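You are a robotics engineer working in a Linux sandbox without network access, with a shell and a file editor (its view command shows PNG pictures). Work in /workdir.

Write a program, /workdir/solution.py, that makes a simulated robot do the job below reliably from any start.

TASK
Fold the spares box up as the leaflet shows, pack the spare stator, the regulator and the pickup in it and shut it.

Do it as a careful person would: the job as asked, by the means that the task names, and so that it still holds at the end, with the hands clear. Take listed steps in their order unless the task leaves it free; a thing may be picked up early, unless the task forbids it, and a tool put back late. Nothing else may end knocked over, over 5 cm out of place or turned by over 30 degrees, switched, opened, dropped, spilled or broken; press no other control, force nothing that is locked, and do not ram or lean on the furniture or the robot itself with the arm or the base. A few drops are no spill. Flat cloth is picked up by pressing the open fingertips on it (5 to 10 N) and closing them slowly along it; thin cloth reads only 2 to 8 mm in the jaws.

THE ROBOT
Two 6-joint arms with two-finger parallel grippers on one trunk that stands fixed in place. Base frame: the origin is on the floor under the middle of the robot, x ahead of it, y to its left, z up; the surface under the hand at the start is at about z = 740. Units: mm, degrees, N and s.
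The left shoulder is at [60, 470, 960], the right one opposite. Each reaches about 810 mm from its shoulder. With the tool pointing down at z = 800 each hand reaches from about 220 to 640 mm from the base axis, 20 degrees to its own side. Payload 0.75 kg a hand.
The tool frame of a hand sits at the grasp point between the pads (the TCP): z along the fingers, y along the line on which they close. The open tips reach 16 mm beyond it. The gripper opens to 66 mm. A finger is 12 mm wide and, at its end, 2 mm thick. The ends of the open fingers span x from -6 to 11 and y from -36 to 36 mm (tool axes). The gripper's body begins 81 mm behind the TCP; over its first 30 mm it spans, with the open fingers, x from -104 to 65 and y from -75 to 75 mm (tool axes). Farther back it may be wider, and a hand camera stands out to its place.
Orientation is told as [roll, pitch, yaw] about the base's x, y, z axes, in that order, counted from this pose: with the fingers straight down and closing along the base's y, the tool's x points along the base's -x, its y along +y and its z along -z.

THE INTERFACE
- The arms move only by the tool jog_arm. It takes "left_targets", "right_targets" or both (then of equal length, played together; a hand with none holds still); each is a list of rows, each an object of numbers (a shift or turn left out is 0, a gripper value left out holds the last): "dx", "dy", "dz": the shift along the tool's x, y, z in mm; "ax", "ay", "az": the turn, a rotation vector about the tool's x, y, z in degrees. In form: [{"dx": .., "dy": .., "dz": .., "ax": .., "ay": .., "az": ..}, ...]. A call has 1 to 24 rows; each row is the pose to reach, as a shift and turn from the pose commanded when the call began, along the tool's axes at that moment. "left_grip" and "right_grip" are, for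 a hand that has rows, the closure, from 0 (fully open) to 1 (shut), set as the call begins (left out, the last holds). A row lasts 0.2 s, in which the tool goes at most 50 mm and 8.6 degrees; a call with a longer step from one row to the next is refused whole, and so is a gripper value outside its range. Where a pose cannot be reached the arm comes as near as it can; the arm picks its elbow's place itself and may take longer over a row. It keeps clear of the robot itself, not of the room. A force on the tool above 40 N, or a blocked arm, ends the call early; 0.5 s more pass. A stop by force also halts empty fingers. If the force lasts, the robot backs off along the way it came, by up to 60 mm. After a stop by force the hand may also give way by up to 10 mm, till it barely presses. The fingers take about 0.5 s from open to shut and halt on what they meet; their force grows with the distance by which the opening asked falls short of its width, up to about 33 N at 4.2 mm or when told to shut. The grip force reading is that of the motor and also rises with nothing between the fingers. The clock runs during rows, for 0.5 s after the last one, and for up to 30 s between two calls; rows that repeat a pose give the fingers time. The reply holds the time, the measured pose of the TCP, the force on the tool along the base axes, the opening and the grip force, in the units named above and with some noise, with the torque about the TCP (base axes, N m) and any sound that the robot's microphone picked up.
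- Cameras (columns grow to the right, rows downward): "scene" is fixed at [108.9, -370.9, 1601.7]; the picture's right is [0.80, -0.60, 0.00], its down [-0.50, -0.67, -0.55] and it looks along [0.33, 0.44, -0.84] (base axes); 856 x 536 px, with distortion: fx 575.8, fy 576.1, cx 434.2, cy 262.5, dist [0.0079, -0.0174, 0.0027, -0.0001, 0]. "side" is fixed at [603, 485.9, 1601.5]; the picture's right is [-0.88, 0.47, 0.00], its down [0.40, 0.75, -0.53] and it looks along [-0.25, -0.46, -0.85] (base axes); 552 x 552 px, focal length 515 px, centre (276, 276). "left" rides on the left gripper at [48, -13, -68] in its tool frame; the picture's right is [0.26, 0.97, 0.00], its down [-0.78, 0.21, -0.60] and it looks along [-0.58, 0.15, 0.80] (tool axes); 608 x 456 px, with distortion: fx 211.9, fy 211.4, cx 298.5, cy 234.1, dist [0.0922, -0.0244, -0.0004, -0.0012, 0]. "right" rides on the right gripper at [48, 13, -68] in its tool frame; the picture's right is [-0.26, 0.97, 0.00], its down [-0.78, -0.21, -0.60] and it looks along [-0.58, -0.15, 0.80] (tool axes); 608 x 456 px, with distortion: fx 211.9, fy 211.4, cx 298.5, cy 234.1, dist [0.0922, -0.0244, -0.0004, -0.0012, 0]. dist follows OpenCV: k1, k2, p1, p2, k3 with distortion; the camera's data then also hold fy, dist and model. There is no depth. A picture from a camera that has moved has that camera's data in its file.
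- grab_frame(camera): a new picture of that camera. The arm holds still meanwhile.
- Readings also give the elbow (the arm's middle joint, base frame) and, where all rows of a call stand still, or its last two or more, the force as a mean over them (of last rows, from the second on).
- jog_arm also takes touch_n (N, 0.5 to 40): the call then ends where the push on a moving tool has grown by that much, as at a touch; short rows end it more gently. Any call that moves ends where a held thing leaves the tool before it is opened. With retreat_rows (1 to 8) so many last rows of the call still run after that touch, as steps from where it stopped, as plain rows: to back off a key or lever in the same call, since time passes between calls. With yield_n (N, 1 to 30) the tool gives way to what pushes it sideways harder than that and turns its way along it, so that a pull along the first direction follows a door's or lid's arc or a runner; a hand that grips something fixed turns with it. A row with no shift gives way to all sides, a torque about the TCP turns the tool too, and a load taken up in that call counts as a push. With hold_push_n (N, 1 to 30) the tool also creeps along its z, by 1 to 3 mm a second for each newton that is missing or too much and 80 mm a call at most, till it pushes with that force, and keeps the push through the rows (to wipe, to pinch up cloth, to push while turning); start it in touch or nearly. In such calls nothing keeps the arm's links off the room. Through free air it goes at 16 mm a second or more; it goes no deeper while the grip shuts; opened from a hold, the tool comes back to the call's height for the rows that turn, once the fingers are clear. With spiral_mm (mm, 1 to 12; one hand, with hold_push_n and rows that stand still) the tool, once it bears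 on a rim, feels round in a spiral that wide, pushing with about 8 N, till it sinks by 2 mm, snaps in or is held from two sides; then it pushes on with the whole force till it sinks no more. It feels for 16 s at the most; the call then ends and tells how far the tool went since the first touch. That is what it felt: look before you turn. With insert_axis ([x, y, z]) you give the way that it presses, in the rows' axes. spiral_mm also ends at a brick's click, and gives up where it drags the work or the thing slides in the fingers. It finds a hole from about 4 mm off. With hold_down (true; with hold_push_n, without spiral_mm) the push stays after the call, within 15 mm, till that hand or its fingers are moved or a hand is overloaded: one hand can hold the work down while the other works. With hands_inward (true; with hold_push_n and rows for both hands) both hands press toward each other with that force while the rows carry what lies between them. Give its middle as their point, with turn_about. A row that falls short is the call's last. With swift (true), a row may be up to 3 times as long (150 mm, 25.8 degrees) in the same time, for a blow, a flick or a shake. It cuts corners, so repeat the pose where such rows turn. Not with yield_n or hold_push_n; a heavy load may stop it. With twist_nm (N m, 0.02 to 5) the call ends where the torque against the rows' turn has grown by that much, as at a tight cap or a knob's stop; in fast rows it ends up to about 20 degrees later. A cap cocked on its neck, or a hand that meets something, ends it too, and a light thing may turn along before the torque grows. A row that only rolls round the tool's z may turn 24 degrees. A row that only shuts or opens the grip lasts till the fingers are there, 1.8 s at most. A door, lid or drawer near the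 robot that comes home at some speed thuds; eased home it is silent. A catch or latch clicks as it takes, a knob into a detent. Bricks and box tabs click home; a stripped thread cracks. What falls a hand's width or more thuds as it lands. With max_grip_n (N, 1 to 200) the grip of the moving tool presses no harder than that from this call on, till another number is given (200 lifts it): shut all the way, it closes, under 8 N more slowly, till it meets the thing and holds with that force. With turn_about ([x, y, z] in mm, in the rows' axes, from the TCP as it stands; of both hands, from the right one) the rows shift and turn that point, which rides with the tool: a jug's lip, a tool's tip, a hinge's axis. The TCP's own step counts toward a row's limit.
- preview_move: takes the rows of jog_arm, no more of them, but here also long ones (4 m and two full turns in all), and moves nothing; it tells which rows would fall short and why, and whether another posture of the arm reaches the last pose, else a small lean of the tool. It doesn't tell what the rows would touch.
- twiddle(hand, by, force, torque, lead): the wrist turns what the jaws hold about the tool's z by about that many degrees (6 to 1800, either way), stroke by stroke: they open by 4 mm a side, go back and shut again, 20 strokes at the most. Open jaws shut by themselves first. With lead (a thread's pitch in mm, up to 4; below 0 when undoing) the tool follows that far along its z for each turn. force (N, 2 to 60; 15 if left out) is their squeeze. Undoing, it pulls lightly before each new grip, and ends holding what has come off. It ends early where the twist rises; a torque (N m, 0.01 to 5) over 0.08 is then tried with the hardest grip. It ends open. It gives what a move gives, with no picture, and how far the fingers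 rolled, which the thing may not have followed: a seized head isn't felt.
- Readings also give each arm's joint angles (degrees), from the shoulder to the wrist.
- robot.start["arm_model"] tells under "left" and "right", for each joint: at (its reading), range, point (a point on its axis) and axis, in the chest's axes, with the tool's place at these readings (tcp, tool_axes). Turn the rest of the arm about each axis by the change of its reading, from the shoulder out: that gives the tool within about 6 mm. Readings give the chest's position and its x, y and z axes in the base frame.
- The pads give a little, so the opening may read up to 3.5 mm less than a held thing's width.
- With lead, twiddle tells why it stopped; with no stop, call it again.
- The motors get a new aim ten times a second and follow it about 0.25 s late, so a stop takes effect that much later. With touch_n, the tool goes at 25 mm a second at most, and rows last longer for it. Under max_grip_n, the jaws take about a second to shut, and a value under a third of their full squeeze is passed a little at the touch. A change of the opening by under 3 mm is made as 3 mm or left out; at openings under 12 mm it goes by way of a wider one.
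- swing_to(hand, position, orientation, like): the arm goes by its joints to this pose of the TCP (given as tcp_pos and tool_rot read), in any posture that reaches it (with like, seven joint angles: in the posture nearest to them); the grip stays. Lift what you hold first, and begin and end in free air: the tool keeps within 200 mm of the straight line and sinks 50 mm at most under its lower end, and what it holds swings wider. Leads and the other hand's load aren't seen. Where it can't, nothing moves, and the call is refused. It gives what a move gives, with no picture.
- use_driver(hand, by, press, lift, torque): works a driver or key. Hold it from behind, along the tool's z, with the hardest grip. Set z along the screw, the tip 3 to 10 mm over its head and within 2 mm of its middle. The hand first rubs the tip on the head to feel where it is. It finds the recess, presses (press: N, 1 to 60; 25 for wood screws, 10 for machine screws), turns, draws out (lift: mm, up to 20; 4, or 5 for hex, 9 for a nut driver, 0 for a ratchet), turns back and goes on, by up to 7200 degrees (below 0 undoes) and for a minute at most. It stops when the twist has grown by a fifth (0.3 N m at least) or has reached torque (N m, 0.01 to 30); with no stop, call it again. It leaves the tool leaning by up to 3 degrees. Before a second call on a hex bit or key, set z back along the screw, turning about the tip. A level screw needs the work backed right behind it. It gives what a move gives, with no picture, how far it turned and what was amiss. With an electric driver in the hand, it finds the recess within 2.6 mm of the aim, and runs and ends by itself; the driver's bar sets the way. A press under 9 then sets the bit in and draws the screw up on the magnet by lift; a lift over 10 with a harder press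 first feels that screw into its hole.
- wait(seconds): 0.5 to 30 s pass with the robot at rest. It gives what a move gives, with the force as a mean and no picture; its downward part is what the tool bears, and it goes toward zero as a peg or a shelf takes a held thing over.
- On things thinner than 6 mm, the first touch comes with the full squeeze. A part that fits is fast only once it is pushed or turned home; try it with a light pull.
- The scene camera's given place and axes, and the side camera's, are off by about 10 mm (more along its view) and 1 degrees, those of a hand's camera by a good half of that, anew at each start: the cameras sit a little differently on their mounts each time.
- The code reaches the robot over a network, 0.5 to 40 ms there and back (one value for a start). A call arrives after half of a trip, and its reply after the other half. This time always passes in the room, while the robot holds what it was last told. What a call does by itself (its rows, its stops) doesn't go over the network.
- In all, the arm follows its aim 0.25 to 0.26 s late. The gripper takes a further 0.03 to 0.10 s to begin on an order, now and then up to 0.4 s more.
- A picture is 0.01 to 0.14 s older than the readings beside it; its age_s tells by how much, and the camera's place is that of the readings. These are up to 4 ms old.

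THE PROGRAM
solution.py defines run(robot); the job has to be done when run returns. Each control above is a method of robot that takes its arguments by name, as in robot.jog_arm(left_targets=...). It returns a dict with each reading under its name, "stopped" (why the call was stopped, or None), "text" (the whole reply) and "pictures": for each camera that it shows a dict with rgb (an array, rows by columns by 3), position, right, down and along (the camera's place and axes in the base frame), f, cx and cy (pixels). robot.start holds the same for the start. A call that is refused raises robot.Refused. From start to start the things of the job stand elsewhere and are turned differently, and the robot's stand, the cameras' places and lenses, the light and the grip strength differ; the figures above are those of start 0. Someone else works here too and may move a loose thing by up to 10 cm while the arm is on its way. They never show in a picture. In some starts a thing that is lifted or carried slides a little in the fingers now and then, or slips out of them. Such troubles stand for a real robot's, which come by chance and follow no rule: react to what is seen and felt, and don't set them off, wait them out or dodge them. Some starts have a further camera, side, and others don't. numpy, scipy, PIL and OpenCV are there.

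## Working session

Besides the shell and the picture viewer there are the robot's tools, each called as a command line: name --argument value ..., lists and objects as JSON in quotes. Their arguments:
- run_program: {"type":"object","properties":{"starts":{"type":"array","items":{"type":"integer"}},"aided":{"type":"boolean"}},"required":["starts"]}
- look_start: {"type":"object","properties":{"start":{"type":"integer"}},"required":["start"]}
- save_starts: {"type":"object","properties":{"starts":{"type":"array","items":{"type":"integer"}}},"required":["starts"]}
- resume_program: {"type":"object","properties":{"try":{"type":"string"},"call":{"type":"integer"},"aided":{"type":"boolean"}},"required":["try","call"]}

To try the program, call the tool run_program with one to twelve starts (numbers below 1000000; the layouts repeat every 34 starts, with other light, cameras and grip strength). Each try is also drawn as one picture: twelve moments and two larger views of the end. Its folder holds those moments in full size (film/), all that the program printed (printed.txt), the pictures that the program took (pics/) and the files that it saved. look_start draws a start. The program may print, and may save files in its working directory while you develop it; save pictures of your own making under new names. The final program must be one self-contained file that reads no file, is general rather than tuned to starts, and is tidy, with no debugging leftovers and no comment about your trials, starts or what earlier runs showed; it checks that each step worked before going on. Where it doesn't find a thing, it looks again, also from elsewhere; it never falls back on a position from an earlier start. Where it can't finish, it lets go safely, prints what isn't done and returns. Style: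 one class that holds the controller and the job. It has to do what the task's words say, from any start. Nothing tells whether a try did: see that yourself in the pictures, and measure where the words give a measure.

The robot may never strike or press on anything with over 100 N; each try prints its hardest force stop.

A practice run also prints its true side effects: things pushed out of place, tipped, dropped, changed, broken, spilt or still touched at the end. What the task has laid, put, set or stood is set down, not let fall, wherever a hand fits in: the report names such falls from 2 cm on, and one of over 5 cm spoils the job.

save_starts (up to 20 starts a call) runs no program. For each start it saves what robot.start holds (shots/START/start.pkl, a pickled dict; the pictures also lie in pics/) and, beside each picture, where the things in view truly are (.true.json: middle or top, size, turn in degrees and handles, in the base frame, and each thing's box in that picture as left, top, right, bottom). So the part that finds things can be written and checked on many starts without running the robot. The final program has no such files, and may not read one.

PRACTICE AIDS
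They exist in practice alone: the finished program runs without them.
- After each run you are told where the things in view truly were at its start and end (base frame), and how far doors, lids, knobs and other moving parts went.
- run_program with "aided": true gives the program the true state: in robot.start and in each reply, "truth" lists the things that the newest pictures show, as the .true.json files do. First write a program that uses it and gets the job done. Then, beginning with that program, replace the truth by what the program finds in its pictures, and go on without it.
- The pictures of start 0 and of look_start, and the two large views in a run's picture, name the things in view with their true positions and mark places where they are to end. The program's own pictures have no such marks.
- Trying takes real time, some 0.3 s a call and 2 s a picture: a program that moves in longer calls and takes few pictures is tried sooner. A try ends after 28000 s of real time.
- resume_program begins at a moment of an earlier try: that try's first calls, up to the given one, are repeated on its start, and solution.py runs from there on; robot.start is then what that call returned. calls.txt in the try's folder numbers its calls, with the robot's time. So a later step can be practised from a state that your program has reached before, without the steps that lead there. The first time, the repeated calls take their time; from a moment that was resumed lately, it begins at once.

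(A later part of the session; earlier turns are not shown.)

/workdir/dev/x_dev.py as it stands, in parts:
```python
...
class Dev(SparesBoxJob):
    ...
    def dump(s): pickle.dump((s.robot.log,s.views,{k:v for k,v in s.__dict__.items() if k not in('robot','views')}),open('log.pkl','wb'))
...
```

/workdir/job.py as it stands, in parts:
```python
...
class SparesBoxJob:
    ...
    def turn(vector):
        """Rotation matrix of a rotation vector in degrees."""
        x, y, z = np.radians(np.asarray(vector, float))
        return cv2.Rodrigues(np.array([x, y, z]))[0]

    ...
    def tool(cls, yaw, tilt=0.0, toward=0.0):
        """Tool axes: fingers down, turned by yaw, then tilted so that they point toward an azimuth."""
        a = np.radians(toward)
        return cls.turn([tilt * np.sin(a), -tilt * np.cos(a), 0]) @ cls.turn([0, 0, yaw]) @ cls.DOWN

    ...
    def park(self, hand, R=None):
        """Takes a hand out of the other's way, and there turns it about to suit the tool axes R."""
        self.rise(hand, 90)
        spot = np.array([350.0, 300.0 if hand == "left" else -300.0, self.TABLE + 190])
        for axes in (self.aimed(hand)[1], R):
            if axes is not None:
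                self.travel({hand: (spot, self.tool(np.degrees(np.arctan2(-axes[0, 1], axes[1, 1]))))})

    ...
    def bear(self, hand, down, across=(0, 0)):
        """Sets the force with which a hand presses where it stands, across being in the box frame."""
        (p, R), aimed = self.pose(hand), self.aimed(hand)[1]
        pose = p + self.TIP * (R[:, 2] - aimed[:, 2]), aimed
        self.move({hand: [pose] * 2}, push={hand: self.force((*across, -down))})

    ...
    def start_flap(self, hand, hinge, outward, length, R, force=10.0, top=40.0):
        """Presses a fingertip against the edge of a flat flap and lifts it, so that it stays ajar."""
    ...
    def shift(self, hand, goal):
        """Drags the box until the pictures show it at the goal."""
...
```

```bash
cd /workdir; cat dev/d_fold.py; cat dev/x_dev.py
```

```text
    # ------------------------------------------------------------------ handling the card

    def angle(self, crease):
        return self.state[self.slot[crease]]

    def other(self, hand):
        return self.HANDS[hand == "left"]

    def place(self):
        """The box's x, y and yaw on the table."""
        return self.state[self.slot["box"][[0, 1, 5]]]

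    def look(self, creases=None, cameras=None, shifted=(4, 4, 2)):
        """Measures the box's place and the given creases, each within its range of angles."""
        views = [self.grab(camera) for camera in cameras or (*self.HANDS, *self.fixed_cameras)]
        self.loosen(self.slot["box"][[0, 1, 5]], shifted)
        creases = creases or {}
        for crease in list(creases) * min(len(creases), 2):
            angles = np.arange(creases[crease][0], creases[crease][1] + 1, 3.0)
            scores = self.scan(views, self.varied(self.slot[crease], angles))
            self.state[self.slot[crease]] = angles[np.argmax(scores - 0.003 * np.abs(angles - self.angle(crease)))]
            self.loosen(self.slot[crease], 4)
        result = self.fit(views, (20, 12, 8, 5, 3, 2, 1.5))
        self.accept(result)
        return result

    def touch_down(self, hand, point, R, side=0.0, within=1.5):
        """Sets a fingertip down on a point of the box frame. Returns the height at which it reads there."""
        corner = max(-(R @ (x, 2 * np.sign(side), 0))[2] for x in (-9, 8))
        point = np.array(point, float) + (0, 0, corner)
        self.move({hand: [self.at(point + (0, 0, 9), R, side)]}, free=True)
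        self.settle(hand, within=within)
        for depth in (-1, 3, 7):
            self.move({hand: [self.at(point - (0, 0, depth), R, side)]}, step=4, push={hand: (0, 0, -3)})
            if self.effort(hand)[2] < -2:
                self.aim[hand] = self.joints(hand)
                return self.tip(hand, side)[2]
        raise self.Setback("the fingertip met nothing")

    def bear(self, hand, down, across=(0, 0)):
        """Sets the force with which a hand presses where it stands, across being in the box frame."""
        (p, R), aimed = self.pose(hand), self.aimed(hand)[1]
        pose = p + self.TIP * (R[:, 2] - aimed[:, 2]), aimed
        self.move({hand: [pose] * 2}, push={hand: self.force((*across, -down))})

    def hold(self, hand, u, v, tilt=28.0, force=12.0, narrow=False):
        """Presses the card onto the table with both fingertips, set apart across the box or else together."""
        way = 1 if hand == "right" else -1
        R = self.tool(0 if narrow else 90 * way, tilt, 90 * way)
        self.park(self.other(hand))
        self.approach(hand, self.at((u, v, 80), R))
        self.grip(hand, 0 if narrow else 66)
        self.touch_down(hand, (u, v, self.CARD), R, within=5)
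        self.bear(hand, force)

    def drag(self, hand, goal):
        """Slides the box under the hand that holds it down, to an x, y and yaw on the table."""
        box = self.slot["box"][[0, 1, 5]]
        self.bear(hand, 11)
        (p, R), start = self.pose(hand), self.place()
        arm, aim = np.r_[p[:2] - start[:2], 0], np.array(goal, float)
        for _ in range(3):
            miss = goal - self.place()
            if np.linalg.norm(miss[:2]) < 4 and abs(miss[2]) < 1.5:
                break
            path, count = [], int(abs(miss[2]) / 10) + 1
            for share in np.arange(1, count + 1) / count:
                place = aim - (1 - share) * miss
                turn = self.turn([0, 0, place[2] - start[2]])
                path.append((np.r_[place[:2], p[2]] + turn @ arm, turn @ R))
            self.move({hand: path}, push={hand: (0, 0, -11)})
            now = self.pose(hand)
            turned = self.turn_of(now[1] @ path[-1][1].T)[2] + aim[2] - start[2]
            self.state[box] = (*(now[0] - self.turn([0, 0, turned]) @ arm)[:2], start[2] + turned)
            aim += np.clip(goal - self.place(), (-20, -20, -6), (20, 20, 6))
        self.bear(hand, 11)

    def flap_frame(self, hinge, outward):
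        """For a flap: a function from (distance, lift, angle) to the box frame, and its outward direction."""
        out = self.turn([0, 0, outward])[:, 0]

        def point(distance, lift, angle):
            c, s = np.cos(np.radians(angle)), np.sin(np.radians(angle))
            return np.r_[hinge, 1.5] + (distance * c - lift * s) * out + (0, 0, distance * s + lift * c)

        return point, out

    def start_flap(self, hand, hinge, outward, length, R, force=10.0, top=40.0):
        """Presses a fingertip against the edge of a flat flap and lifts it, so that it stays ajar."""
        point, out = self.flap_frame(hinge, outward)
        side = 33.0 * np.sign(R[:, 1] @ out)
        landing = point(length + 5, -1.5, 0)
        self.approach(hand, self.at(landing + (0, 0, 50), R, side))
        self.grip(hand, 66)
        self.look(cameras=self.HANDS)
        table = self.touch_down(hand, landing, R, side)
        bias = np.array([0, 0, table])
        edge = self.at(point(length, -1.5, 0) + bias, R, side)
        self.H(hand, 'landed', side)
        self.move({hand: [edge] * 2}, step=3, push={hand: self.force(-force * out + (0, 0, -3))})
        self.H(hand, 'slid', side)
        if self.tip(hand, side)[2] > table + 0.6:
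            pushes = [self.force(-a * out + (0, 0, -b)) for a, b in [(4, 8)] * 3 + [(force, 5)] * 2]
            self.move({hand: [edge] * 5}, push={hand: np.array(pushes)})
            self.H(hand, 'seated', side)
        self.move({hand: [edge] * 2}, push={hand: self.force(-force * out + (0, 0, -0.5))})
        self.H(hand, 'edge', side)
        angles = np.degrees(np.r_[0.3:3:0.5, 3:9:1.0, 9:np.radians(top) * length:2.5] / length)
        pushes = [self.force(point(-force, min(a / 2, 140 / length), a) - point(0, 0, a)) for a in angles]
        self.move({hand: [self.at(point(length, -1.5, a) + bias, R, side) for a in angles]}, step=50,
                  push={hand: np.array(pushes)})
        self.H(hand, 'top', side); self.T(hand)
        self.move({hand: [self.at(point(length + 8, 0, top) + (0, 0, 15), R, side),
                          self.at(landing + (0, 0, max(50, point(length, 0, top)[2])), R, side)]})
        return table

    def raise_flap(self, hand, hinge, outward, length, R, ajar, table, over, lean=0.0):
        """Gets a fingertip under a flap that stands ajar and folds it over to the given angle."""
        point, out = self.flap_frame(hinge, outward)
        sign = np.sign(R[:, 1] @ out)
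        bias = np.array([0, 0, table])
        under = min(14.0, point(length, -1.5, ajar)[2] - 1)

        def pose(a, half=12.0):
            axes = self.turn(np.cross((0, 0, 1), out) * np.interp(a, (50, 125), (0, lean))) @ R
            if a > 90:
                spot = point(length - np.interp(a, (100, 135), (16, 11)), -2, a)
            else:
                spot = point(length, -1.5, a) + np.interp(a, (45, 80), (under, 16)) * R[:, 2] / -R[2, 2]
            return self.at(spot + bias, axes, sign * half)

        def push(a, force=4.5):
            if a < 80:
                return self.force(-np.interp(a, (45, 75), (6, force)) * out + (0, 0, np.interp(a, (20, 70), (3, 0))))
            across = min(force, 2 + 0.6 * force) * np.sin(np.radians(a))
            return self.force(-across * out + (0, 0, force * np.cos(np.radians(a))))

        start = pose(ajar, 33)
        self.move({hand: [(start[0] + self.force(10 * out), start[1])]}, free=True)
        self.settle(hand)
        self.move({hand: [start] * 2}, step=3, push={hand: self.force(-5 * out)})
        self.H(hand, 'under', 33 * sign)
        angles = np.r_[np.arange(ajar, 75, 5), max(ajar, 78)]
        self.move({hand: [pose(a, 33) for a in angles]}, step=50, push={hand: np.array([push(a) for a in angles])})
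        self.H(hand, '78', 33 * sign); self.T(hand)
        angles = np.r_[np.arange(114, over, 7), over]
        self.move({hand: [pose(a) for a in angles]}, step=50, push={hand: np.array([push(a) for a in angles])},
                  **{hand + "_grip": 1 - 24 / 66})
        for force in range(8, 30, 3):
            arm = self.tip(hand, sign * 12) - bias - point(0, 0, 0)
            reached = np.degrees(np.arctan2(arm[2], arm @ out)) + 3
            self.H(hand, f'{force} {reached:.0f} r={np.hypot(arm[2], arm @ out):.0f}', sign * 12); self.T(hand)
            if reached > over - 1:
                break
            self.move({hand: [pose(over)] * 2}, push={hand: push(over, force)})
        back = over - 72
        self.move({hand: [pose(a) for a in np.linspace(over, back, 9)]}, step=12)
        p, axes = self.aimed(hand)
        self.move({hand: [(p + self.force(7 * out + (0, 0, 10)), axes), (p + self.force(7 * out + (0, 0, 35)), axes)]})

    def panel_point(self, panel, point, **angles):
        """Where a point of the flat blank is in the box frame, with some creases at other angles."""
        state = self.state.copy()
        for crease, angle in angles.items():
            state[self.slot[crease]] = angle
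        (p, R), (origin, axes) = self.panel_frames(state)[panel], self.level_frame()
        return axes.T @ (p + R @ np.r_[point, self.CARD / 2] - origin)

    def fold_ear(self, hand, ear, over):
        """Takes an ear by its upper edge and swings it in."""
        s, end = 1 if ear[-1] == "+" else -1, 1 if ear.startswith("back") else -1
        side, spot = "side" + ear[-1], (134 * s, 115 * end)

        def pose(angle, lean, above=0.0):
            point = self.panel_point(ear, spot, **{ear: angle, side: lean})
            return self.at(point + (0, 0, above), self.tool(s * end * (max(angle, -15) - 90)))

        start, lean = self.angle(ear), self.angle(side)
        self.grip(hand, 36)
        self.approach(hand, pose(start, lean, 50))
        self.look({ear: (start - 15, start + 15), side: (lean - 12, lean + 12)}, self.HANDS)
        start, lean = self.angle(ear), self.angle(side)
        self.move({hand: [pose(start, lean)]}, free=True)
        self.settle(hand, within=2)
        self.grip(hand, 0)
        self.H(hand, 'gripped')
        self.move({hand: [pose(a, 83) for a in np.linspace(start, over, 24)]}, step=20)
        self.H(hand, f'{over} {self.turn_of(self.aimed(hand)[1] @ self.pose(hand)[1].T)}'); self.T(hand)
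        self.move({hand: [pose(a, 83) for a in np.linspace(over, over - 75, 8)]}, step=20)
        self.grip(hand, 36)
        self.move({hand: [pose(over - 75, 83, 50)]}, step=20)
        self.state[self.slot[ear]] = over - 80

    def shift(self, hand, goal):
        """Drags the box until the pictures show it at the goal."""
        for _ in range(3):
            miss = goal - self.place()
            if np.linalg.norm(miss[:2]) < 9 and abs(miss[2]) < 4:
                break
            self.drag(hand, np.array(goal, float))
            print('dragged', self.place())
            self.look(shifted=(10, 10, 8))
        self.bear(hand, 12)

    def roll_front(self, hand):
        """From behind the raised front wall, rolls the inner wall over the ears and pinches it home."""
        def pose(v, z, tilt, side=20):
            return self.at((0, v, z), self.tool(0, tilt, 90), side)

        _, v, z = self.panel_point("inner", (0, -183))
        self.approach(hand, pose(v - 30, z + 20, 36, 0))
        self.grip(hand, 0)
        self.move({hand: [pose(v - 14, z - 16, 36, 0)]}, free=True)
        self.move({hand: [pose(v + 2, z - 16, 36, 0)] * 2}, step=4, push={hand: self.force((0, 3, 0))})
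        self.H(hand, 'behind')
        angles = np.linspace(np.arctan2(z - 16, -79 - v), np.pi / 2, 20)[1:]
        radii = np.interp(angles, (0.6, 1.4), (np.hypot(z - 16, -79 - v) - 2, 82))
        self.move({hand: [pose(-79 - r * np.cos(a), r * np.sin(a), 38, 0) for a, r in zip(angles, radii)]},
                  push={hand: self.force((0, 2.5, 0))})
        
        self.move({hand: [pose(-79, 82, 40)]}, step=7, push={hand: self.force((0, 2.5, 0))}, **{hand + "_grip": 1 - 40 / 66})
        
        for first in (0, 32, 64, 96):
            angles = np.radians(np.linspace(first + 8, first + 32, 4))
            pushes = [self.force((0, 5 * np.cos(a), -5 * np.sin(a))) for a in angles]
            self.move({hand: [pose(-75 + 31 * np.sin(a), 53 + 30 * np.cos(a), np.interp(a, (0.3, 1.3), (40, 25)))
                              for a in angles]}, step=50, push={hand: np.array(pushes)})
            self.H(hand, first + 32, 20)
        self.move({hand: [pose(-51, 24, 12), pose(-52, 16, 0)]}, step=4, push={hand: self.force((0, -1, 0))})
        self.H(hand, 'low', 20); self.T('left')
        self.grip(hand, 0)
        for _ in range(6):
            for tilt in (13, -4):
                self.move({hand: [pose(-70, 18, tilt, 0)] * 2}, step=4)
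import pickle, os, time
np.set_printoptions(precision=1,suppress=True,linewidth=220)
class Spy:
    def __init__(s,robot): s.r=robot; s.start=robot.start; s.Refused=robot.Refused; s.n=0; s.log=[]; s.truth={}; s.job=None
    def __getattr__(s,name):
        f=getattr(s.r,name)
        def g(**kw):
            r=f(**kw); s.n+=1
            for t in r.get('truth') or []: s.truth[t['name'].replace('spares box ','')]=dict(t,call=s.n)
            s.log.append((s.n,name,kw,{k:v for k,v in r.items() if k not in('pictures','truth','text')},dict(s.job.command) if s.job else None))
            if r.get('stopped') or 'short' in r['text'] or 'sound' in r['text'] or 'heard' in r['text']:
                print('   #',s.n,[l[:170] for l in r['text'].split('\n') if not l.startswith(('left_','right_','time','left joints','right joints','chest'))])
            return r
        return g
TN={'side-':'left side','side+':'right side','front ear-':'left front ear','front ear+':'right front ear','back ear-':'left back ear','back ear+':'right back ear','front':'front wall','top':'wall top','inner':'inner wall','back':'back wall','lid':'lid','wing-':'left lid wing','wing+':'right lid wing','flap':'lid flap'}
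class Dev(SparesBoxJob):
    def __init__(s,robot,ck=None):
        spy=Spy(robot)
        if ck:
            d=pickle.load(open(ck,'rb'))
            if isinstance(d,tuple): d={'job':d[2],'n':d[0][-1][0],'truth':d[1][-1][4]}
            s.__dict__.update(d['job']); s.robot=spy; spy.n=d['n']; spy.truth=d['truth']; s.note({k:v for k,v in robot.start.items() if k!='pictures'})
        else: super().__init__(spy)
        spy.job=s; s.views=[]
    def ck(s,name):
        pickle.dump({'job':{k:v for k,v in s.__dict__.items() if k not in('robot','views')},'n':s.robot.n,'truth':s.robot.truth},open(f'ck_{name}.pkl','wb')); print('CK',name,s.robot.n,s.reading['time_s'])
    def grab(s,cam):
        v=super().grab(cam)
        s.views.append((s.robot.n,{k:x for k,x in v.items() if k not in('colour','light','warm','kind')},s.state.copy(),s.cov.copy(),{k:dict(x) for k,x in s.robot.truth.items()},{h:s.reading[h+'_width'] for h in s.HANDS}))
        return v
    def dump(s): pickle.dump((s.robot.log,s.views,{k:v for k,v in s.__dict__.items() if k not in('robot','views')}),open('log.pkl','wb'))
    def T(s,*cams,tag=''):
        for c in cams or ('scene',): s.grab(c)
        t=s.robot.truth; b=t.get('spares box',{})
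        print('T',s.robot.n,tag,'box',b.get('centre'),b.get('yaw'),b.get('tilt'),' '.join(f"{k}={t[v]['now']:.0f}{'' if t[v]['call']>s.robot.n-len(cams or [1]) else '?'}" for k,v in TN.items() if v in t and abs(t[v]['now'])>.5))
    def H(s,h,tag='',side=0):
        print('H',s.robot.n,tag,h,'tip',s.tip(h,side),'miss',s.level_frame()[1].T@s.miss(h),'F',s.level_frame()[1].T@s.reading[h+'_contact_force'],'w',s.reading[h+'_width'])
    def quick_start(s):
        V=[s.prepare(k,p) for k,p in s.robot.start['pictures'].items()]
        for h in s.HANDS: s.synchronise(h)
        s.search_blank(V); r=s.fit(V,(40,30,20,12,8,5,3,2,1.5)); s.state=r['state']
        g=s.state.copy(); c=s.box_frame()[0]
        for h,sg in (('left',1),('right',-1)):
            o='right' if h=='left' else 'left'
            s.travel({o:(np.array([350,-sg*300,950.]),s.tool(0))})
            W=[]
            for (x,y,z,yaw,tilt,az) in ((330,60,900,0,0,0),(330,0,850,-80,30,-90),(380,110,850,70,0,0)):
                s.travel({h:(np.array([x,sg*y,z]),s.tool(sg*yaw,tilt,sg*az))}); W.append(s.grab(h))
            V+=W; assert s.calibrate_mount(dict(W[0],light=np.max([w['light'] for w in W],0)))
        s.loosen(s.slot['box'][[0,1,5]],[30,30,8]); 
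        for k in ('left','right'): s.state[s.slot[k][:6]]=0
        for k in s.fixed_cameras: s.state[s.slot[k]]=0
        r=s.fit(V,(30,20,12,8,5,3,2,1.5),guess=g); s.accept(r)
        print('cal',r['count'],r['share'],s.state[:24],s.state[s.slot['box']])
    def L(s,cams,creases={},box=(4,4,2)):
        V=[s.grab(c) for c in cams]
        s.loosen(s.slot['box'][[0,1,5]],box)
        for k,(a,d) in creases.items(): s.state[s.slot[k]]=a; s.loosen(s.slot[k],d)
        r=s.fit(V); s.accept(r); t=s.robot.truth
        print('L',s.robot.n,int(r['count']),round(r['share'],2),s.state[s.slot['box'][[0,1,5]]],t['spares box']['centre'],t['spares box']['yaw'],{k:(round(s.state[s.slot[k]],1),t[TN[k]]['now']) for k in creases})
    def look(s,creases=None,*a,**k):
        r=super().look(creases,*a,**k); t=s.robot.truth; b=t.get('spares box',{})
        print('L',s.robot.n,int(r['count']),round(r['share'],2),s.state[s.slot['box'][[0,1,5]]],b.get('centre',[0,0])[:2],b.get('yaw'),' '.join(f"{k}={s.angle(k):.0f}/{t[TN[k]]['now'] if TN[k] in t else '?'}" for k in creases or ()))
        return r

    def shape(s,h,q):
        p,R,_,pts=s.forward(h,q); w=s.reading[h+'_width']/2
        B=[((-37,-75,-100),(15,75,-73)),((45,-25,-110),(65,25,-72)),((-104,-30,-140),(-60,30,-93)),((-60,-35,-165),(50,35,-100)),((-28,-30,-225),(28,30,-165))]
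        for g in (1,-1):
            for (x0,x1,y0,y1,z0,z1) in ((-6,10,0,7,2,16),(-15,16,0,15,-18,2),(-25,20,2,26,-45,-18),(-30,20,4,36,-73,-45)):
                a,b=sorted((g*(w+y0),g*(w+y1))); B.append(((x0,a,z0),(x1,b,z1)))
        B=np.array(B,float); t=np.stack(np.meshgrid(*[np.linspace(0,1,4)]*3),-1).reshape(-1,3)
        P=(B[:,0,None]+t*(B[:,1]-B[:,0])[:,None]).reshape(-1,3)@R.T+p
        return p,R,B,P,pts
    def clear(s,courses):
        out={}
        n=len(next(iter(courses.values())))
        for k in sorted({*range(0,n,2),n-1}):
            S={h:s.shape(h,(courses[h][k] if h in courses else s.joints(h))+s.offsets(h)) for h in s.HANDS}
            for h in s.HANDS:
                p,R,B,P,pts=S[h]; L=(S[s.other(h)][3]-p)@R
                d=np.maximum(B[:,0,None]-L,L-B[:,1,None]); d=np.where(d.max(2)>0,np.linalg.norm(np.maximum(d,0),axis=2),d.max(2))
                out['hands']=min(out.get('hands',999),d.min())
                if h in courses:
                    out['plat']=min(out.get('plat',999),np.maximum(P[:,0]-179,P[:,2]-848).min())
                    body=P[:320]; out['table']=min(out.get('table',999),body[:,2].min()-740-10)
                    for nme,(fp,fR) in s.panel_frames().items():
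                        F=s.faces[nme]; out['card']=min(out.get('card',999),(((body-fp)@fR)@F[:,:3].T-F[:,3]).max(1).min())
                    out['joint']=min(out.get('joint',999),3*np.min(np.minimum(courses[h][k]-s.links[h]['limits'][:,0],s.links[h]['limits'][:,1]-courses[h][k])))
        return {k:round(v) for k,v in out.items() if v<10}
    def drive(s,courses,*a,**k):
        c=s.clear(courses)
        if c: print('   !',s.robot.n+1,list(courses),c)
        return super().drive(courses,*a,**k)
```

```bash
cd /workdir; for f in e10 e11 e8 e12 e13 e9 e7; do echo "## $f"; cat dev/$f.py; done; cat build.py pr.sh; cat t16.py; ./pr.sh | tail -60
```

```text
## e10
def run(robot):
    j=Dev(robot,'/workdir/runs/020_start5/ck_side-.pkl')
    try:
        s=-1; name='side-'; R=j.turn([-18,0,0])@j.tool(90,7,0)
        j.raise_flap('left',(96.5*s,25),90-90*s,51.2,R,j.angle(name),3.0,153)
        j.rise('left',90)
        j.look({name:(50,110),'front ear-':(-60,10),'back ear-':(-60,10)})
        j.park('left'); j.shift('right',(345,30,2))
        j.hold('right',-30,5); j.bear('right',18,(2,0))
        s=1; name='side+'; R=j.turn([-18,0,0])@j.tool(90,7,180)
        j.approach('left',j.at((135,25,70),R,-33)); j.look({name:(50,90)},j.HANDS)
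        j.raise_flap('left',(96.5*s,25),90-90*s,51.2,R,j.angle(name),0.0,153)
        j.rise('left',90)
        j.look({name:(50,110),'front ear+':(-60,10),'back ear+':(-60,10)})
        j.ck('sides')
    finally: j.dump()
## e11
def run(robot):
    j=Dev(robot,'/workdir/runs/028_start5/ck_sides.pkl')
    try:
        j.hold('right',0,-130)
        j.fold_ear('left','back ear+',175); j.look({'back ear+':(50,120),'side+':(70,95)})
        j.park('left'); j.shift('right',(385,25,0))
        j.fold_ear('left','back ear-',175); j.look({'back ear-':(50,120),'side-':(70,95)})
        j.ck('back')
        j.hold('left',0,150)
        j.fold_ear('right','front ear-',165); j.look({'front ear-':(50,120),'side-':(70,95)})
        j.park('right'); j.shift('left',(335,20,0))
        j.fold_ear('right','front ear+',165); j.look({'front ear+':(50,120),'side+':(70,95)})
        j.ck('ears')
        j.hold('left',0,45,25,20,narrow=True); j.bear('left',20,(0,-3))
        z=j.start_flap('right',(0,-76.6),-90,106,j.tool(0,7,90),8,60)
        j.look({'front':(0,50),'top':(0,30)}); j.ck('ajar')
    finally: j.dump()
## e8
def run(robot):
    j=Dev(robot,'/workdir/runs/029_start5/ck_ajar.pkl')
    try:
        j.bear('left',14,(0,-2))
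        j.state[j.slot['front ear-']]=86
        j.roll_front('right'); j.ck('low')
        h='right'
        j.grip(h,0); j.H(h,'shut'); j.T('left')
        for tilt in (8,16,4,-4,8,16,0,16,0):
            j.move({h:[j.at((0,-69,18),j.tool(0,tilt,90))]*2},step=4); j.H(h,tilt); j.T('left')
            if j.reading['right_width']<12: break
        j.grip(h,36); j.T('left'); j.rise(h,90); j.T('left'); j.ck('front')
    finally: j.dump()
## e12
def run(robot):
    j=Dev(robot,'/workdir/runs/032_start5/ck_low.pkl')
    try:
        h='right'
        j.grip(h,0); j.H(h,'shut')
        for tilt in (8,14,2,-5,8,-5,8,-5,0):
            j.move({h:[j.at((0,-70,18),j.tool(0,tilt,90))]*2},step=4); j.H(h,tilt); j.T('left')
        j.grip(h,36); j.T('left'); j.rise(h,75); j.T('left'); j.ck('front')
        j.move({h:[j.at((0,-73,70),j.tool(0,0,90))]}); j.grip(h,0)
        for f in (3,8,14,20):
            j.move({h:[j.at((0,-73,55),j.tool(0,0,90))]*2},step=3,push={h:(0,0,-f)}); j.H(h,f); j.T('left')
        j.rise(h,90); j.T('left','right')
    finally: j.dump()
## e13
def run(robot):
    j=Dev(robot,'/workdir/runs/034_start5/ck_moved.pkl')
    try:
        j.hold('right',0,176,37); j.bear('right',20,(0,4))
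        R=j.tool(0,16,-90); name='flap'
        z=j.start_flap('left',(0,271.1),90,42.2,R,10,45)
        j.bear('right',18,(0,2)); j.look({name:(0,40)}); j.ck('flapajar')
        assert j.angle(name)>3.5
        j.raise_flap('left',(0,271.1),90,42.2,R,j.angle(name),z,162,18)
        j.rise('left',90); j.look({name:(50,110)}); j.ck('flap')
        for s in (1,-1):
            name='wing'+'+-'[s<0]; R=j.turn([-22,0,0])@j.tool(90,7,90+90*s)
            if s<0: j.park('left'); j.shift('right',(395,-78,3))
            j.bear('right',20,(4*s,0))
            z=j.start_flap('left',(91.8*s,205),90-90*s,43.2,R,10,45)
            j.bear('right',18,(2*s,0)); j.look({name:(0,40)})
            assert j.angle(name)>3.5
            j.raise_flap('left',(91.8*s,205),90-90*s,43.2,R,j.angle(name),z,162)
            j.rise('left',90); j.look({name:(50,110)}); j.ck(name)
    finally: j.dump()
## e9
def run(robot):
    j=Dev(robot,'/workdir/runs/024_start5/ck_ajar.pkl')
    try:
        hand='right'; R=j.tool(0,7,90); length=106.6
        point,out=j.flap_frame((0,-76.6),-90); side=-33
        for force in (8,12):
            j.bear('left',18,(0,-3))
            landing=point(length+7,-1.5,0)
            j.approach(hand,j.at(landing+(0,0,50),R,side)); j.look(cameras=j.HANDS)
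            table=j.touch_down(hand,landing,R,side); bias=np.array([0,0,table]); print('table',table)
            edge=j.at(point(length,-1.5,0)+bias,R,side)
            j.move({hand:[edge]},step=2,push={hand:j.force(-5*out+(0,0,-5))}); j.H(hand,'e1',side)
            j.move({hand:[edge]*2},push={hand:j.force(-force*out+(0,0,-4))}); j.H(hand,'e2',side)
            for a in (0,.5,1,2,3,5,8,12,16,22):
                j.move({hand:[j.at(point(length,-1.5,a)+bias,R,side)]*2},step=2,push={hand:j.force(point(-force,min(a/4,1.3),a)-point(0,0,a))})
                j.grab('right'); t=j.robot.truth
                print(a,j.tip(hand,side),j.level_frame()[1].T@j.reading['right_contact_force'],[t[k]['now'] for k in ('front wall','wall top','inner wall')],t['spares box']['centre'],j.reading['right_width'])
                if j.tip(hand,side)[1]>-165: break
            j.move({hand:[j.at(point(length+8,0,a)+(0,0,15),R,side),j.at(landing+(0,0,50),R,side)]})
    finally: j.dump()
## e7
def run(robot):
    j=Dev(robot)
    try:
        j.quick_start(); j.park('right'); j.park('left')
        def tb():
            j.grab('scene'); j.grab('left'); b=j.robot.truth['spares box']; return np.array([*b['centre'][:2],b['yaw']])
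        for tilt,v in ((0,0),(28,0),(0,-105)):
            j.look(shifted=(20,20,10))
            R=j.tool(-90,tilt,-90)
            j.approach('left',j.at((0,v,60),R)); j.touch_down('left',(0,v,5),R)
            for F,d,tw in ((10,(-60,0),0),(13,(0,-60),0),(10,(60,0),0),(10,(0,60),0),(13,(-50,0),-8),(13,(50,0),8),(13,(0,0),-8)):
                j.bear('left',F); b0=tb(); p0,R0=j.pose('left'); A=j.aimed('left')
                j.move({'left':[(A[0]+(*d,0),j.turn([0,0,tw])@A[1])]},push={'left':(0,0,-F)})
                b1=tb(); p1,R1=j.pose('left')
                c0=p0[:2]+16*R0[:2,2]; c1=p1[:2]+16*R1[:2,2]
                rel=lambda c,b:j.turn([0,0,-b[2]])[:2,:2]@(c-b[:2])
                print(tilt,v,F,d,tw,'hand',c1-c0,round(j.turn_of(R1@R0.T)[2],1),'box',b1-b0,'slip',rel(c1,b1)-rel(c0,b0),'F',j.reading['left_contact_force'])
            j.rise('left',90); j.state[j.slot['box'][[0,1,5]]]=tb()
    finally: j.dump()
import sys,glob
parts=sorted(glob.glob('/workdir/dev/[a-h]_*.py'))
src=''.join(open(p).read() for p in parts)
open('/workdir/job.py','w').write(src)
if len(sys.argv)>1:
    open('/workdir/solution.py','w').write(src+'\n'+open('/workdir/dev/x_dev.py').read()+'\n'+open(sys.argv[1]).read())
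#!/bin/bash
d=${1:-$(ls -d runs/*|tail -1)}
sed -E 's/ (side[+-]|front ear[+-]|back ear[+-]|front)=(8[89]|9[01])\??//g; s/ (top=80|inner=99)\??//g' $d/printed.txt | cut -c1-170
import numpy as np,util,pickle,sys
exec(open('job.py').read()); exec(open('dev/x_dev.py').read())
class R: Refused=Exception
r=R(); r.start=util.load_start(5)[0]; j=Dev(r)
def box(x,y,yaw=0,**k):
    j.state[j.slot['box'][[0,1,5]]]=(x,y,yaw)
def fold(*names,a=90):
    for n in names: j.state[j.slot[n]]=a
def put(h,pose,w):
    q,m=j.inverse(h,pose); a=np.array(j.reading[h+'_joint angles'],float); a[j.JOINTS]=q; j.reading[h+'_joint angles']=a; j.reading[h+'_width']=w; return q,m
def clr(h,pose,w):
    q,m=put(h,pose,w); c=j.clear({h:[q]}); c['m']=round(m); return c
def mins(cs):
    o={}
    for c in cs:
        for k,v in c.items(): o[k]=min(o.get(k,999),v)
    return o
def flap_poses(hinge,outward,length,R,lean,over=162):
    point,out=j.flap_frame(hinge,outward); sign=np.sign(R[:,1]@out); P=[(j.at(point(length+7,-1.5,0),R,33*sign),66),(j.at(point(length,-1.5,45),R,33*sign),66)]
    for a in (20,50,78,108,135,over):
        axes=j.turn(np.cross((0,0,1),out)*np.interp(a,(50,125),(0,lean)))@R
        spot=point(length-np.interp(a,(100,135),(16,11)),-2,a) if a>90 else point(length,-1.5,a)+np.interp(a,(45,80),(8,16))*R[:,2]/-R[2,2]
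        half=33 if a<90 else 12
        P.append((j.at(spot,axes,sign*half),2*half))
    return P
import re
src=open('dev/x_dev.py').read()
def clear_all(s,courses): return Dev._clear(s,courses)
exec(re.search(r"    def clear.*?v<10\}",src,re.S).group(0).replace("v<10","v<60").replace("\n    ","\n").strip()); Dev.clear=clear
if __name__=='__main__':
    fold('side+','side-','front ear+','front ear-','back ear+','back ear-','front','top','inner')
    box(340,-78)
    for hv in (170,185):
      for yaw,t in ((90,28),(90,40),(-90,28),(0,35),(0,45)):
        put('left',j.at((0,400,200),j.tool(0)),66)
        c=clr('right',j.at((0,hv,3),j.tool(yaw,t,90)),66 if yaw else 0); print(hv,yaw,t,c)
        for t0,lean in ((7,25),(20,15),(20,25)):
            print('    ',t0,lean,mins([clr('left',p,w) for p,w in flap_poses((0,271.1),90,42.2,j.tool(0,t0,-90),lean)]))
T 444  box [335.0, -76.0, 742.0] 2.0 0 wing-=1 flap=40
L 450 531 0.71 [337.1 -77.8   1.1] [335.0, -76.0] 2.0 flap=15/15.0
CK flapajar 450 576.8
H 456 under left tip [ -2.6 309.8   1.3] miss [ 2.  -0.5  0.1] F [-3.2  9.3  2.8] w 65.9
H 457 78 left tip [ -2.2 271.8  29.2] miss [ 1.9  4.9 -2.2] F [-1.   4.5  4.2] w 65.9
T 458  box [335.0, -76.0, 742.0] 2.0 0 wing-=1 flap=90
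H 459 8 158 r=32 left tip [ -1.9 242.5  15.3] miss [2.  1.  1.2] F [-1.2  0.4  6. ] w 23.7
T 460  box [335.0, -76.0, 742.0] 2.0 0 wing-=1 flap=157
H 461 11 167 r=31 left tip [ -2.4 241.4  10.3] miss [2.5 0.8 3.3] F [0.3 0.5 5.2] w 23.7
T 462  box [335.0, -76.0, 742.0] 2.0 0 wing-=1 flap=168
L 469 524 0.67 [337.2 -78.2   1.2] [335.0, -76.0] 2.0 flap=87/87.2
CK flap 469 596.2
L 475 169 0.87 [337.9 -78.5   1.3] [335.0, -76.0] 2.0 
H 481 landed left tip [138.6 207.9   2.2] miss [0.6 0.2 0.7] F [-5.   3.5  7.5] w 65.3
H 482 slid left tip [133.6 207.1   2.3] miss [ 1.2 -2.1 -0.3] F [16.6  0.  -1.3] w 65.9
H 483 edge left tip [133.7 207.    3.3] miss [ 1.2 -1.9 -1.2] F [16.2  1.3 -2.5] w 66.1
H 484 top left tip [121.9 207.   32.7] miss [ 2.9 -2.2 -1.5] F [13.   0.6  2.9] w 65.9
T 485  box [335.0, -76.0, 742.0] 2.0 0 wing-=1 wing+=45 flap=87
   ! 487 ['right'] {'card': 10}
L 491 523 0.66 [337.9 -79.9   1.1] [335.0, -78.0] 2.0 wing+=16/17.8
H 497 under left tip [129.3 196.2   6.8] miss [ 2.7  4.1 -3.6] F [ 8.9 -2.7 -1.5] w 65.9
H 498 78 left tip [ 95.4 196.1  32.5] miss [ 4.6  2.5 -2.8] F [ 7.1 -1.6 -0.5] w 65.9
T 499  box [335.0, -78.0, 742.0] 2.0 0 wing-=1 wing+=84 flap=87
H 500 8 168 r=37 left tip [ 56.3 203.9  13. ] miss [5.3 0.8 2.6] F [ 2.4 -1.6  3.3] w 24.3
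T 501  box [336.0, -78.0, 742.0] 2.0 0 wing-=1 wing+=167 flap=87
L 508 442 0.6 [338.4 -80.4   1.5] [336.0, -78.0] 2.0 wing+=87/86.1
CK wing+ 508 638.9
   ! 510 ['right'] {'card': 9}
   ! 511 ['right'] {'card': -1}
   ! 512 ['right'] {'card': 6}
   ! 513 ['right'] {'card': 5}
dragged [396.  -75.2   3.2]
L 517 456 0.68 [397.9 -78.5   3.3] [395.0, -76.0] 4.0 
   ! 518 ['right'] {'card': 6}
   ! 519 ['right'] {'card': 6}
L 524 125 0.88 [396.  -81.7   3.4] [394.0, -79.0] 4.0 
   ! 525 ['left'] {'plat': 5}
   ! 526 ['left'] {'plat': 5}
   ! 527 ['left'] {'plat': 5}
   ! 528 ['left'] {'plat': 5}
H 528 landed left tip [-140.3  205.1    2.8] miss [-0.1  0.2  0.2] F [-4.7  8.5 15.8] w 65.9
   ! 529 ['left'] {'plat': 7}
H 529 slid left tip [-134.8  203.8    2.9] miss [-0.4  1.3 -0.1] F [-15.3   4.9  11.1] w 65.9
   ! 530 ['left'] {'plat': 10}
H 530 edge left tip [-134.4  203.6    2.9] miss [-0.9  1.6 -0.2] F [-13.9   3.9   6.6] w 65.9
   ! 531 ['left'] {'plat': 10}
H 531 top left tip [-98.7 212.6  33. ] miss [-26.1  -9.4  -1.7] F [-0.9  0.4 -2.1] w 65.8
T 532  box [392.0, -82.0, 742.0] 3.0 0 wing+=86 flap=87
   ! 533 ['left'] {'plat': 9}
   ! 534 ['right'] {'card': 8}
L 538 548 0.72 [393.5 -86.7   2.1] [391.0, -84.0] 3.0 wing-=0/0.4
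Traceback (most recent call last):
  File "solution.py", line 1008, in run
    assert j.angle(name)>3.5
           ^^^^^^^^^^^^^^^^^
AssertionError
```

View /workdir/leaf.png

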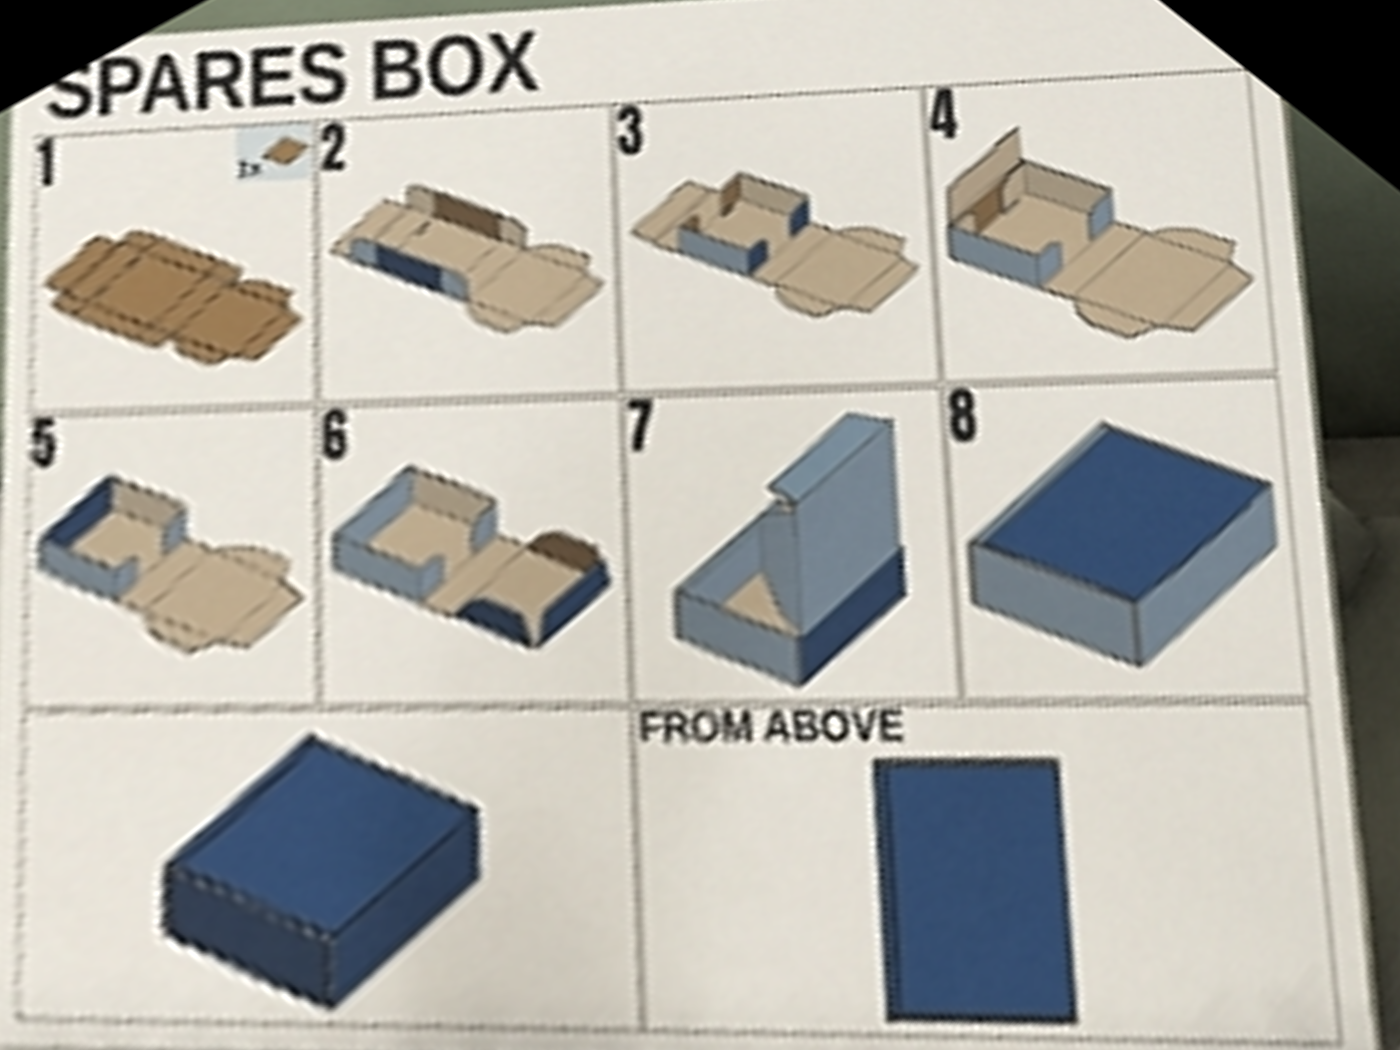

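```bash
cd /workdir; cat > dev/e14.py <<'EOF'
def run(robot):
    j=Dev(robot,'/workdir/runs/037_start5/ck_wing+.pkl')
    try:
        s=-1; name='wing-'
        j.park('left'); j.shift('right',(400,-78,3))
        j.bear('right',20,(2*s,3))
        j.H=lambda *a,**k:None
        for yaw,force in ((10,10),(0,10),(-8,10),(10,7),(18,7),(10,10),(0,7),(18,10)):
            print('== yaw',yaw,'force',force)
            R=j.turn([0,0,yaw*s])@j.turn([-22,0,0])@j.tool(90,7,90+90*s)
            z=j.start_flap('left',(91.8*s,205),90-90*s,43.2+8*np.sin(np.radians(yaw)),R,force,10)
    finally: j.dump()
EOF
python3 build.py dev/e14.py
```

```text
(no output)
```

resume_program --try "037_start5" --call 508 --aided true

```text
start 5: the program crashed; ended at 793 s after 142 calls; force stops 0; side effects: kit box lid is still touched; picture: runs/038_start5/film.png
truly, at the start (base frame, mm): spares box middle [319.0, 71.0, 741.0], turned 8.0 degrees; spare stator middle [540.0, -284.0, 753.0], turned 108.0 degrees; spares box inside top [318.0, 73.0, 743.0], turned 8.0 degrees; regulator middle [420.0, -217.0, 751.0], turned -24.0 degrees; pickup middle [379.0, -342.0, 750.0], turned 74.0 degrees; spares box inner wall middle [340.0, -87.0, 741.0], turned to -0.0 degrees (shut 90.0, open 0.0); spares box front wall middle [332.0, -31.0, 741.0], turned to -0.0 degrees (shut 90.0, open 0.0); spares box wall top middle [336.0, -59.0, 741.0], turned to -0.0 degrees (shut 90.0, open 0.0); spares box left front ear middle [211.0, -47.0, 741.0], turned to -0.0 degrees (shut 90.0, open 0.0); spares box left side middle [198.0, 55.0, 741.0], turned to -0.0 degrees (shut 90.0, open 0.0); spares box back wall middle [305.0, 172.0, 741.0], turned to -0.0 degrees (shut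 90.0, open 0.0); spares box right front ear middle [453.0, -15.0, 741.0], turned to -0.0 degrees (shut 90.0, open 0.0); spares box right side middle [440.0, 87.0, 741.0], turned to 0.0 degrees (shut 90.0, open 0.0); spares box left back ear middle [184.0, 156.0, 741.0], turned to 0.0 degrees (shut 90.0, open 0.0); spares box right back ear middle [426.0, 188.0, 741.0], turned to 0.0 degrees (shut 90.0, open 0.0); spares box lid middle [292.0, 268.0, 741.0], turned to 0.0 degrees (shut 90.0, open 0.0)
truly, at the end (base frame, mm): spares box middle [405.0, -82.0, 742.0], turned 0.0 degrees; spare stator middle [540.0, -284.0, 753.0], turned 108.0 degrees; spares box inside top [405.0, -80.0, 743.0], turned 0.0 degrees; regulator middle [420.0, -217.0, 751.0], turned -24.0 degrees; pickup middle [379.0, -342.0, 750.0], turned 74.0 degrees; spares box lid middle [404.0, 118.0, 741.0], turned to 0.1 degrees (shut 90.0, open 0.0); spares box left lid wing middle [292.0, 120.0, 742.0], turned to 0.6 degrees (shut 90.0, open 0.0); spares box back wall middle [404.0, 21.0, 741.0], turned to -0.1 degrees (shut 90.0, open 0.0); spares box right lid wing middle [497.0, 121.0, 761.0], turned to 85.8 degrees (shut 90.0, open 0.0); spares box lid flap middle [403.0, 190.0, 763.0], turned to 86.7 degrees (shut 90.0, open 0.0); spares box left back ear middle [336.0, -8.0, 768.0], turned to 88.9 degrees (shut 90.0, open 0.0); spares box right back ear middle [472.0, -7.0, 767.0], turned to 88.4 degrees (shut 90.0, open 0.0); spares box left side middle [308.0, -82.0, 767.0], turned to 88.7 degrees (shut 90.0, open 0.0); spares box right side middle [501.0, -81.0, 767.0], turned to 89.7 degrees (shut 90.0, open 0.0); spares box inner wall middle [405.0, -151.0, 769.0], turned to 99.1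 degrees (shut 90.0, open 0.0); spares box wall top middle [405.0, -155.0, 793.0], turned to 80.0 degrees (shut 90.0, open 0.0)
truly, parts that move: spares box inner wall turns from 90 (shut) to 0 (open) degrees: -0 at the start, -0 to 99.3 on the way, 99.1 at the end; spares box front wall turns from 90 (shut) to 0 (open) degrees: -0 at the start, -0 to 89.5 on the way, 89.5 at the end; spares box wall top turns from 90 (shut) to 0 (open) degrees: -0 at the start, -0 to 80 on the way, 80 at the end; spares box left front ear turns from 90 (shut) to 0 (open) degrees: -0 at the start, -0 to 89.6 on the way, 89.6 at the end; spares box left side turns from 90 (shut) to 0 (open) degrees: -0 at the start, -0 to 88.8 on the way, 88.7 at the end; spares box back wall turns from 90 (shut) to 0 (open) degrees: -0 at the start, -0.1 to -0 on the way, -0.1 at the end; spares box right front ear turns from 90 (shut) to 0 (open) degrees: -0 at the start, -0 to 89.6 on the way, 89.6 at the end; spares box right side turns from 90 (shut) to 0 (open) degrees: 0 at the start, 0 to 89.9 on the way, 89.7 at the end
 [406.0, -81.0] 2.0 
T 591  box [406.0, -81.0, 742.0] 2.0 0 side-=89 side+=90 front ear-=90? front ear+=90? back ear-=89 back ear+=88 front=90? top=80 inner=99 wing-=8 wing+=86 flap=87
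== yaw 18 force 7
   ! 593 ['left'] {'hands': 7}
   ! 594 ['left'] {'hands': 3}
   ! 595 ['left'] {'hands': 3}
L 598 140 0.9 [407.6 -83.8   0.6] [406.0, -81.0] 2.0 
   ! 599 ['left'] {'hands': 6}
   ! 600 ['left'] {'hands': 6}
   ! 601 ['left'] {'hands': 5}
   ! 602 ['left'] {'hands': 5}
   ! 603 ['left'] {'hands': 5}
T 604  box [406.0, -81.0, 742.0] 2.0 0 side-=89 side+=90 front ear-=90? front ear+=90? back ear-=89 back ear+=88 front=90? top=80 inner=99 wing-=8 wing+=86 flap=87
   ! 605 ['left'] {'hands': 3}
== yaw 10 force 10
   ! 606 ['left'] {'hands': 2}
   ! 607 ['left'] {'hands': 5}
   ! 608 ['left'] {'hands': 7}
L 611 136 0.92 [407.5 -83.7   0.6] [406.0, -81.0] 2.0 
T 622  box [406.0, -81.0, 742.0] 1.0 0 side-=89 side+=90 front ear-=90? front ear+=90? back ear-=89 back ear+=88 front=90? top=80 inner=99 wing-=8 wing+=86 flap=87
== yaw 0 force 7
   ! 624 ['left'] {'hands': 8}
L 629 125 0.89 [407.  -84.1  -0.1] [406.0, -81.0] 1.0 
T 636  box [405.0, -81.0, 742.0] 1.0 0 side-=89 side+=90 front ear-=90? front ear+=90? back ear-=89 back ear+=88 front=90? top=80 inner=99 wing-=10 wing+=86 flap=87
== yaw 18 force 10
   ! 639 ['left'] {'hands': 1}
   ! 640 ['left'] {'hands': 3}
L 643 143 0.88 [406.9 -84.1  -0.1] [405.0, -81.0] 1.0 
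   ! 644 ['left'] {'hands': 6}
   ! 645 ['left'] {'hands': 6}
   ! 646 ['left'] {'hands': 5}
   ! 647 ['left'] {'hands': 5}
   ! 648 ['left'] {'hands': 5}
T 649  box [405.0, -82.0, 742.0] 0.0 0 side-=89 side+=90 front ear-=90? front ear+=90? back ear-=89 back ear+=88 front=90? top=80 inner=99 wing-=8 wing+=86 flap=87
   ! 650 ['left'] {'hands': 3}
Traceback (most recent call last):
  File "solution.py", line 1003, in run
    finally: j.dump()
             ~~~~~~^^
  File "solution.py", line 927, in dump
    def dump(s): pickle.dump((s.robot.log,s.views,{k:v for k,v in s.__dict__.items() if k not in('robot','views')}),open('log.pkl','wb'))
                 ~~~~~~~~~~~^^^^^^^^^^^^^^^^^^^^^^^^^^^^^^^^^^^^^^^^^^^^^^^^^^^^^^^^^^^^^^^^^^^^^^^^^^^^^^^^^^^^^^^^^^^^^^^^^^^^^^^^^^^^^
AttributeError: Can't get local object 'run.<locals>.<lambda>'
```

```bash
cd /workdir; ./pr.sh | grep -v '!' | cut -c1-150
```

```text
dragged [410.4 -87.9   2. ]
L 518 460 0.67 [409.9 -88.3   2.2] [407.0, -85.0] 3.0 
dragged [407.9 -81.    2. ]
L 527 462 0.69 [408.7 -82.5   2.2] [406.0, -79.0] 3.0 
dragged [407.2 -83.4   2.3]
L 536 461 0.69 [408.3 -83.8   2.4] [406.0, -81.0] 3.0 
== yaw 10 force 10
L 543 135 0.91 [407.5 -83.4   2.2] [406.0, -81.0] 3.0 
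T 549  box [406.0, -80.0, 742.0] 3.0 0 wing-=6 wing+=86 flap=87
== yaw 0 force 10
L 556 128 0.92 [407.8 -83.4   1.6] [406.0, -80.0] 3.0 
T 562  box [406.0, -81.0, 742.0] 2.0 0 wing-=8 wing+=86 flap=87
== yaw -8 force 10
L 569 121 0.92 [407.9 -83.9   0.9] [406.0, -81.0] 2.0 
T 576  box [406.0, -81.0, 742.0] 2.0 0 wing+=86 flap=87
== yaw 10 force 7
L 583 138 0.92 [407.6 -83.7   0.6] [406.0, -81.0] 2.0 
T 591  box [406.0, -81.0, 742.0] 2.0 0 wing-=8 wing+=86 flap=87
== yaw 18 force 7
L 598 140 0.9 [407.6 -83.8   0.6] [406.0, -81.0] 2.0 
T 604  box [406.0, -81.0, 742.0] 2.0 0 wing-=8 wing+=86 flap=87
== yaw 10 force 10
L 611 136 0.92 [407.5 -83.7   0.6] [406.0, -81.0] 2.0 
T 622  box [406.0, -81.0, 742.0] 1.0 0 wing-=8 wing+=86 flap=87
== yaw 0 force 7
L 629 125 0.89 [407.  -84.1  -0.1] [406.0, -81.0] 1.0 
T 636  box [405.0, -81.0, 742.0] 1.0 0 wing-=10 wing+=86 flap=87
== yaw 18 force 10
L 643 143 0.88 [406.9 -84.1  -0.1] [405.0, -81.0] 1.0 
T 649  box [405.0, -82.0, 742.0] 0.0 0 wing-=8 wing+=86 flap=87
Traceback (most recent call last):
  File "solution.py", line 1003, in run
    finally: j.dump()
             ~~~~~~^^
  File "solution.py", line 927, in dump
    def dump(s): pickle.dump((s.robot.log,s.views,{k:v for k,v in s.__dict__.items() if k not in('robot','views')}),open('log.pkl','wb'))
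                 ~~~~~~~~~~~^^^^^^^^^^^^^^^^^^^^^^^^^^^^^^^^^^^^^^^^^^^^^^^^^^^^^^^^^^^^^^^^^^^^^^^^^^^^^^^^^^^^^^^^^^^^^^^^^^^^^^^^^^^^^
AttributeError: Can't get local object 'run.<locals>.<lambda>'
```

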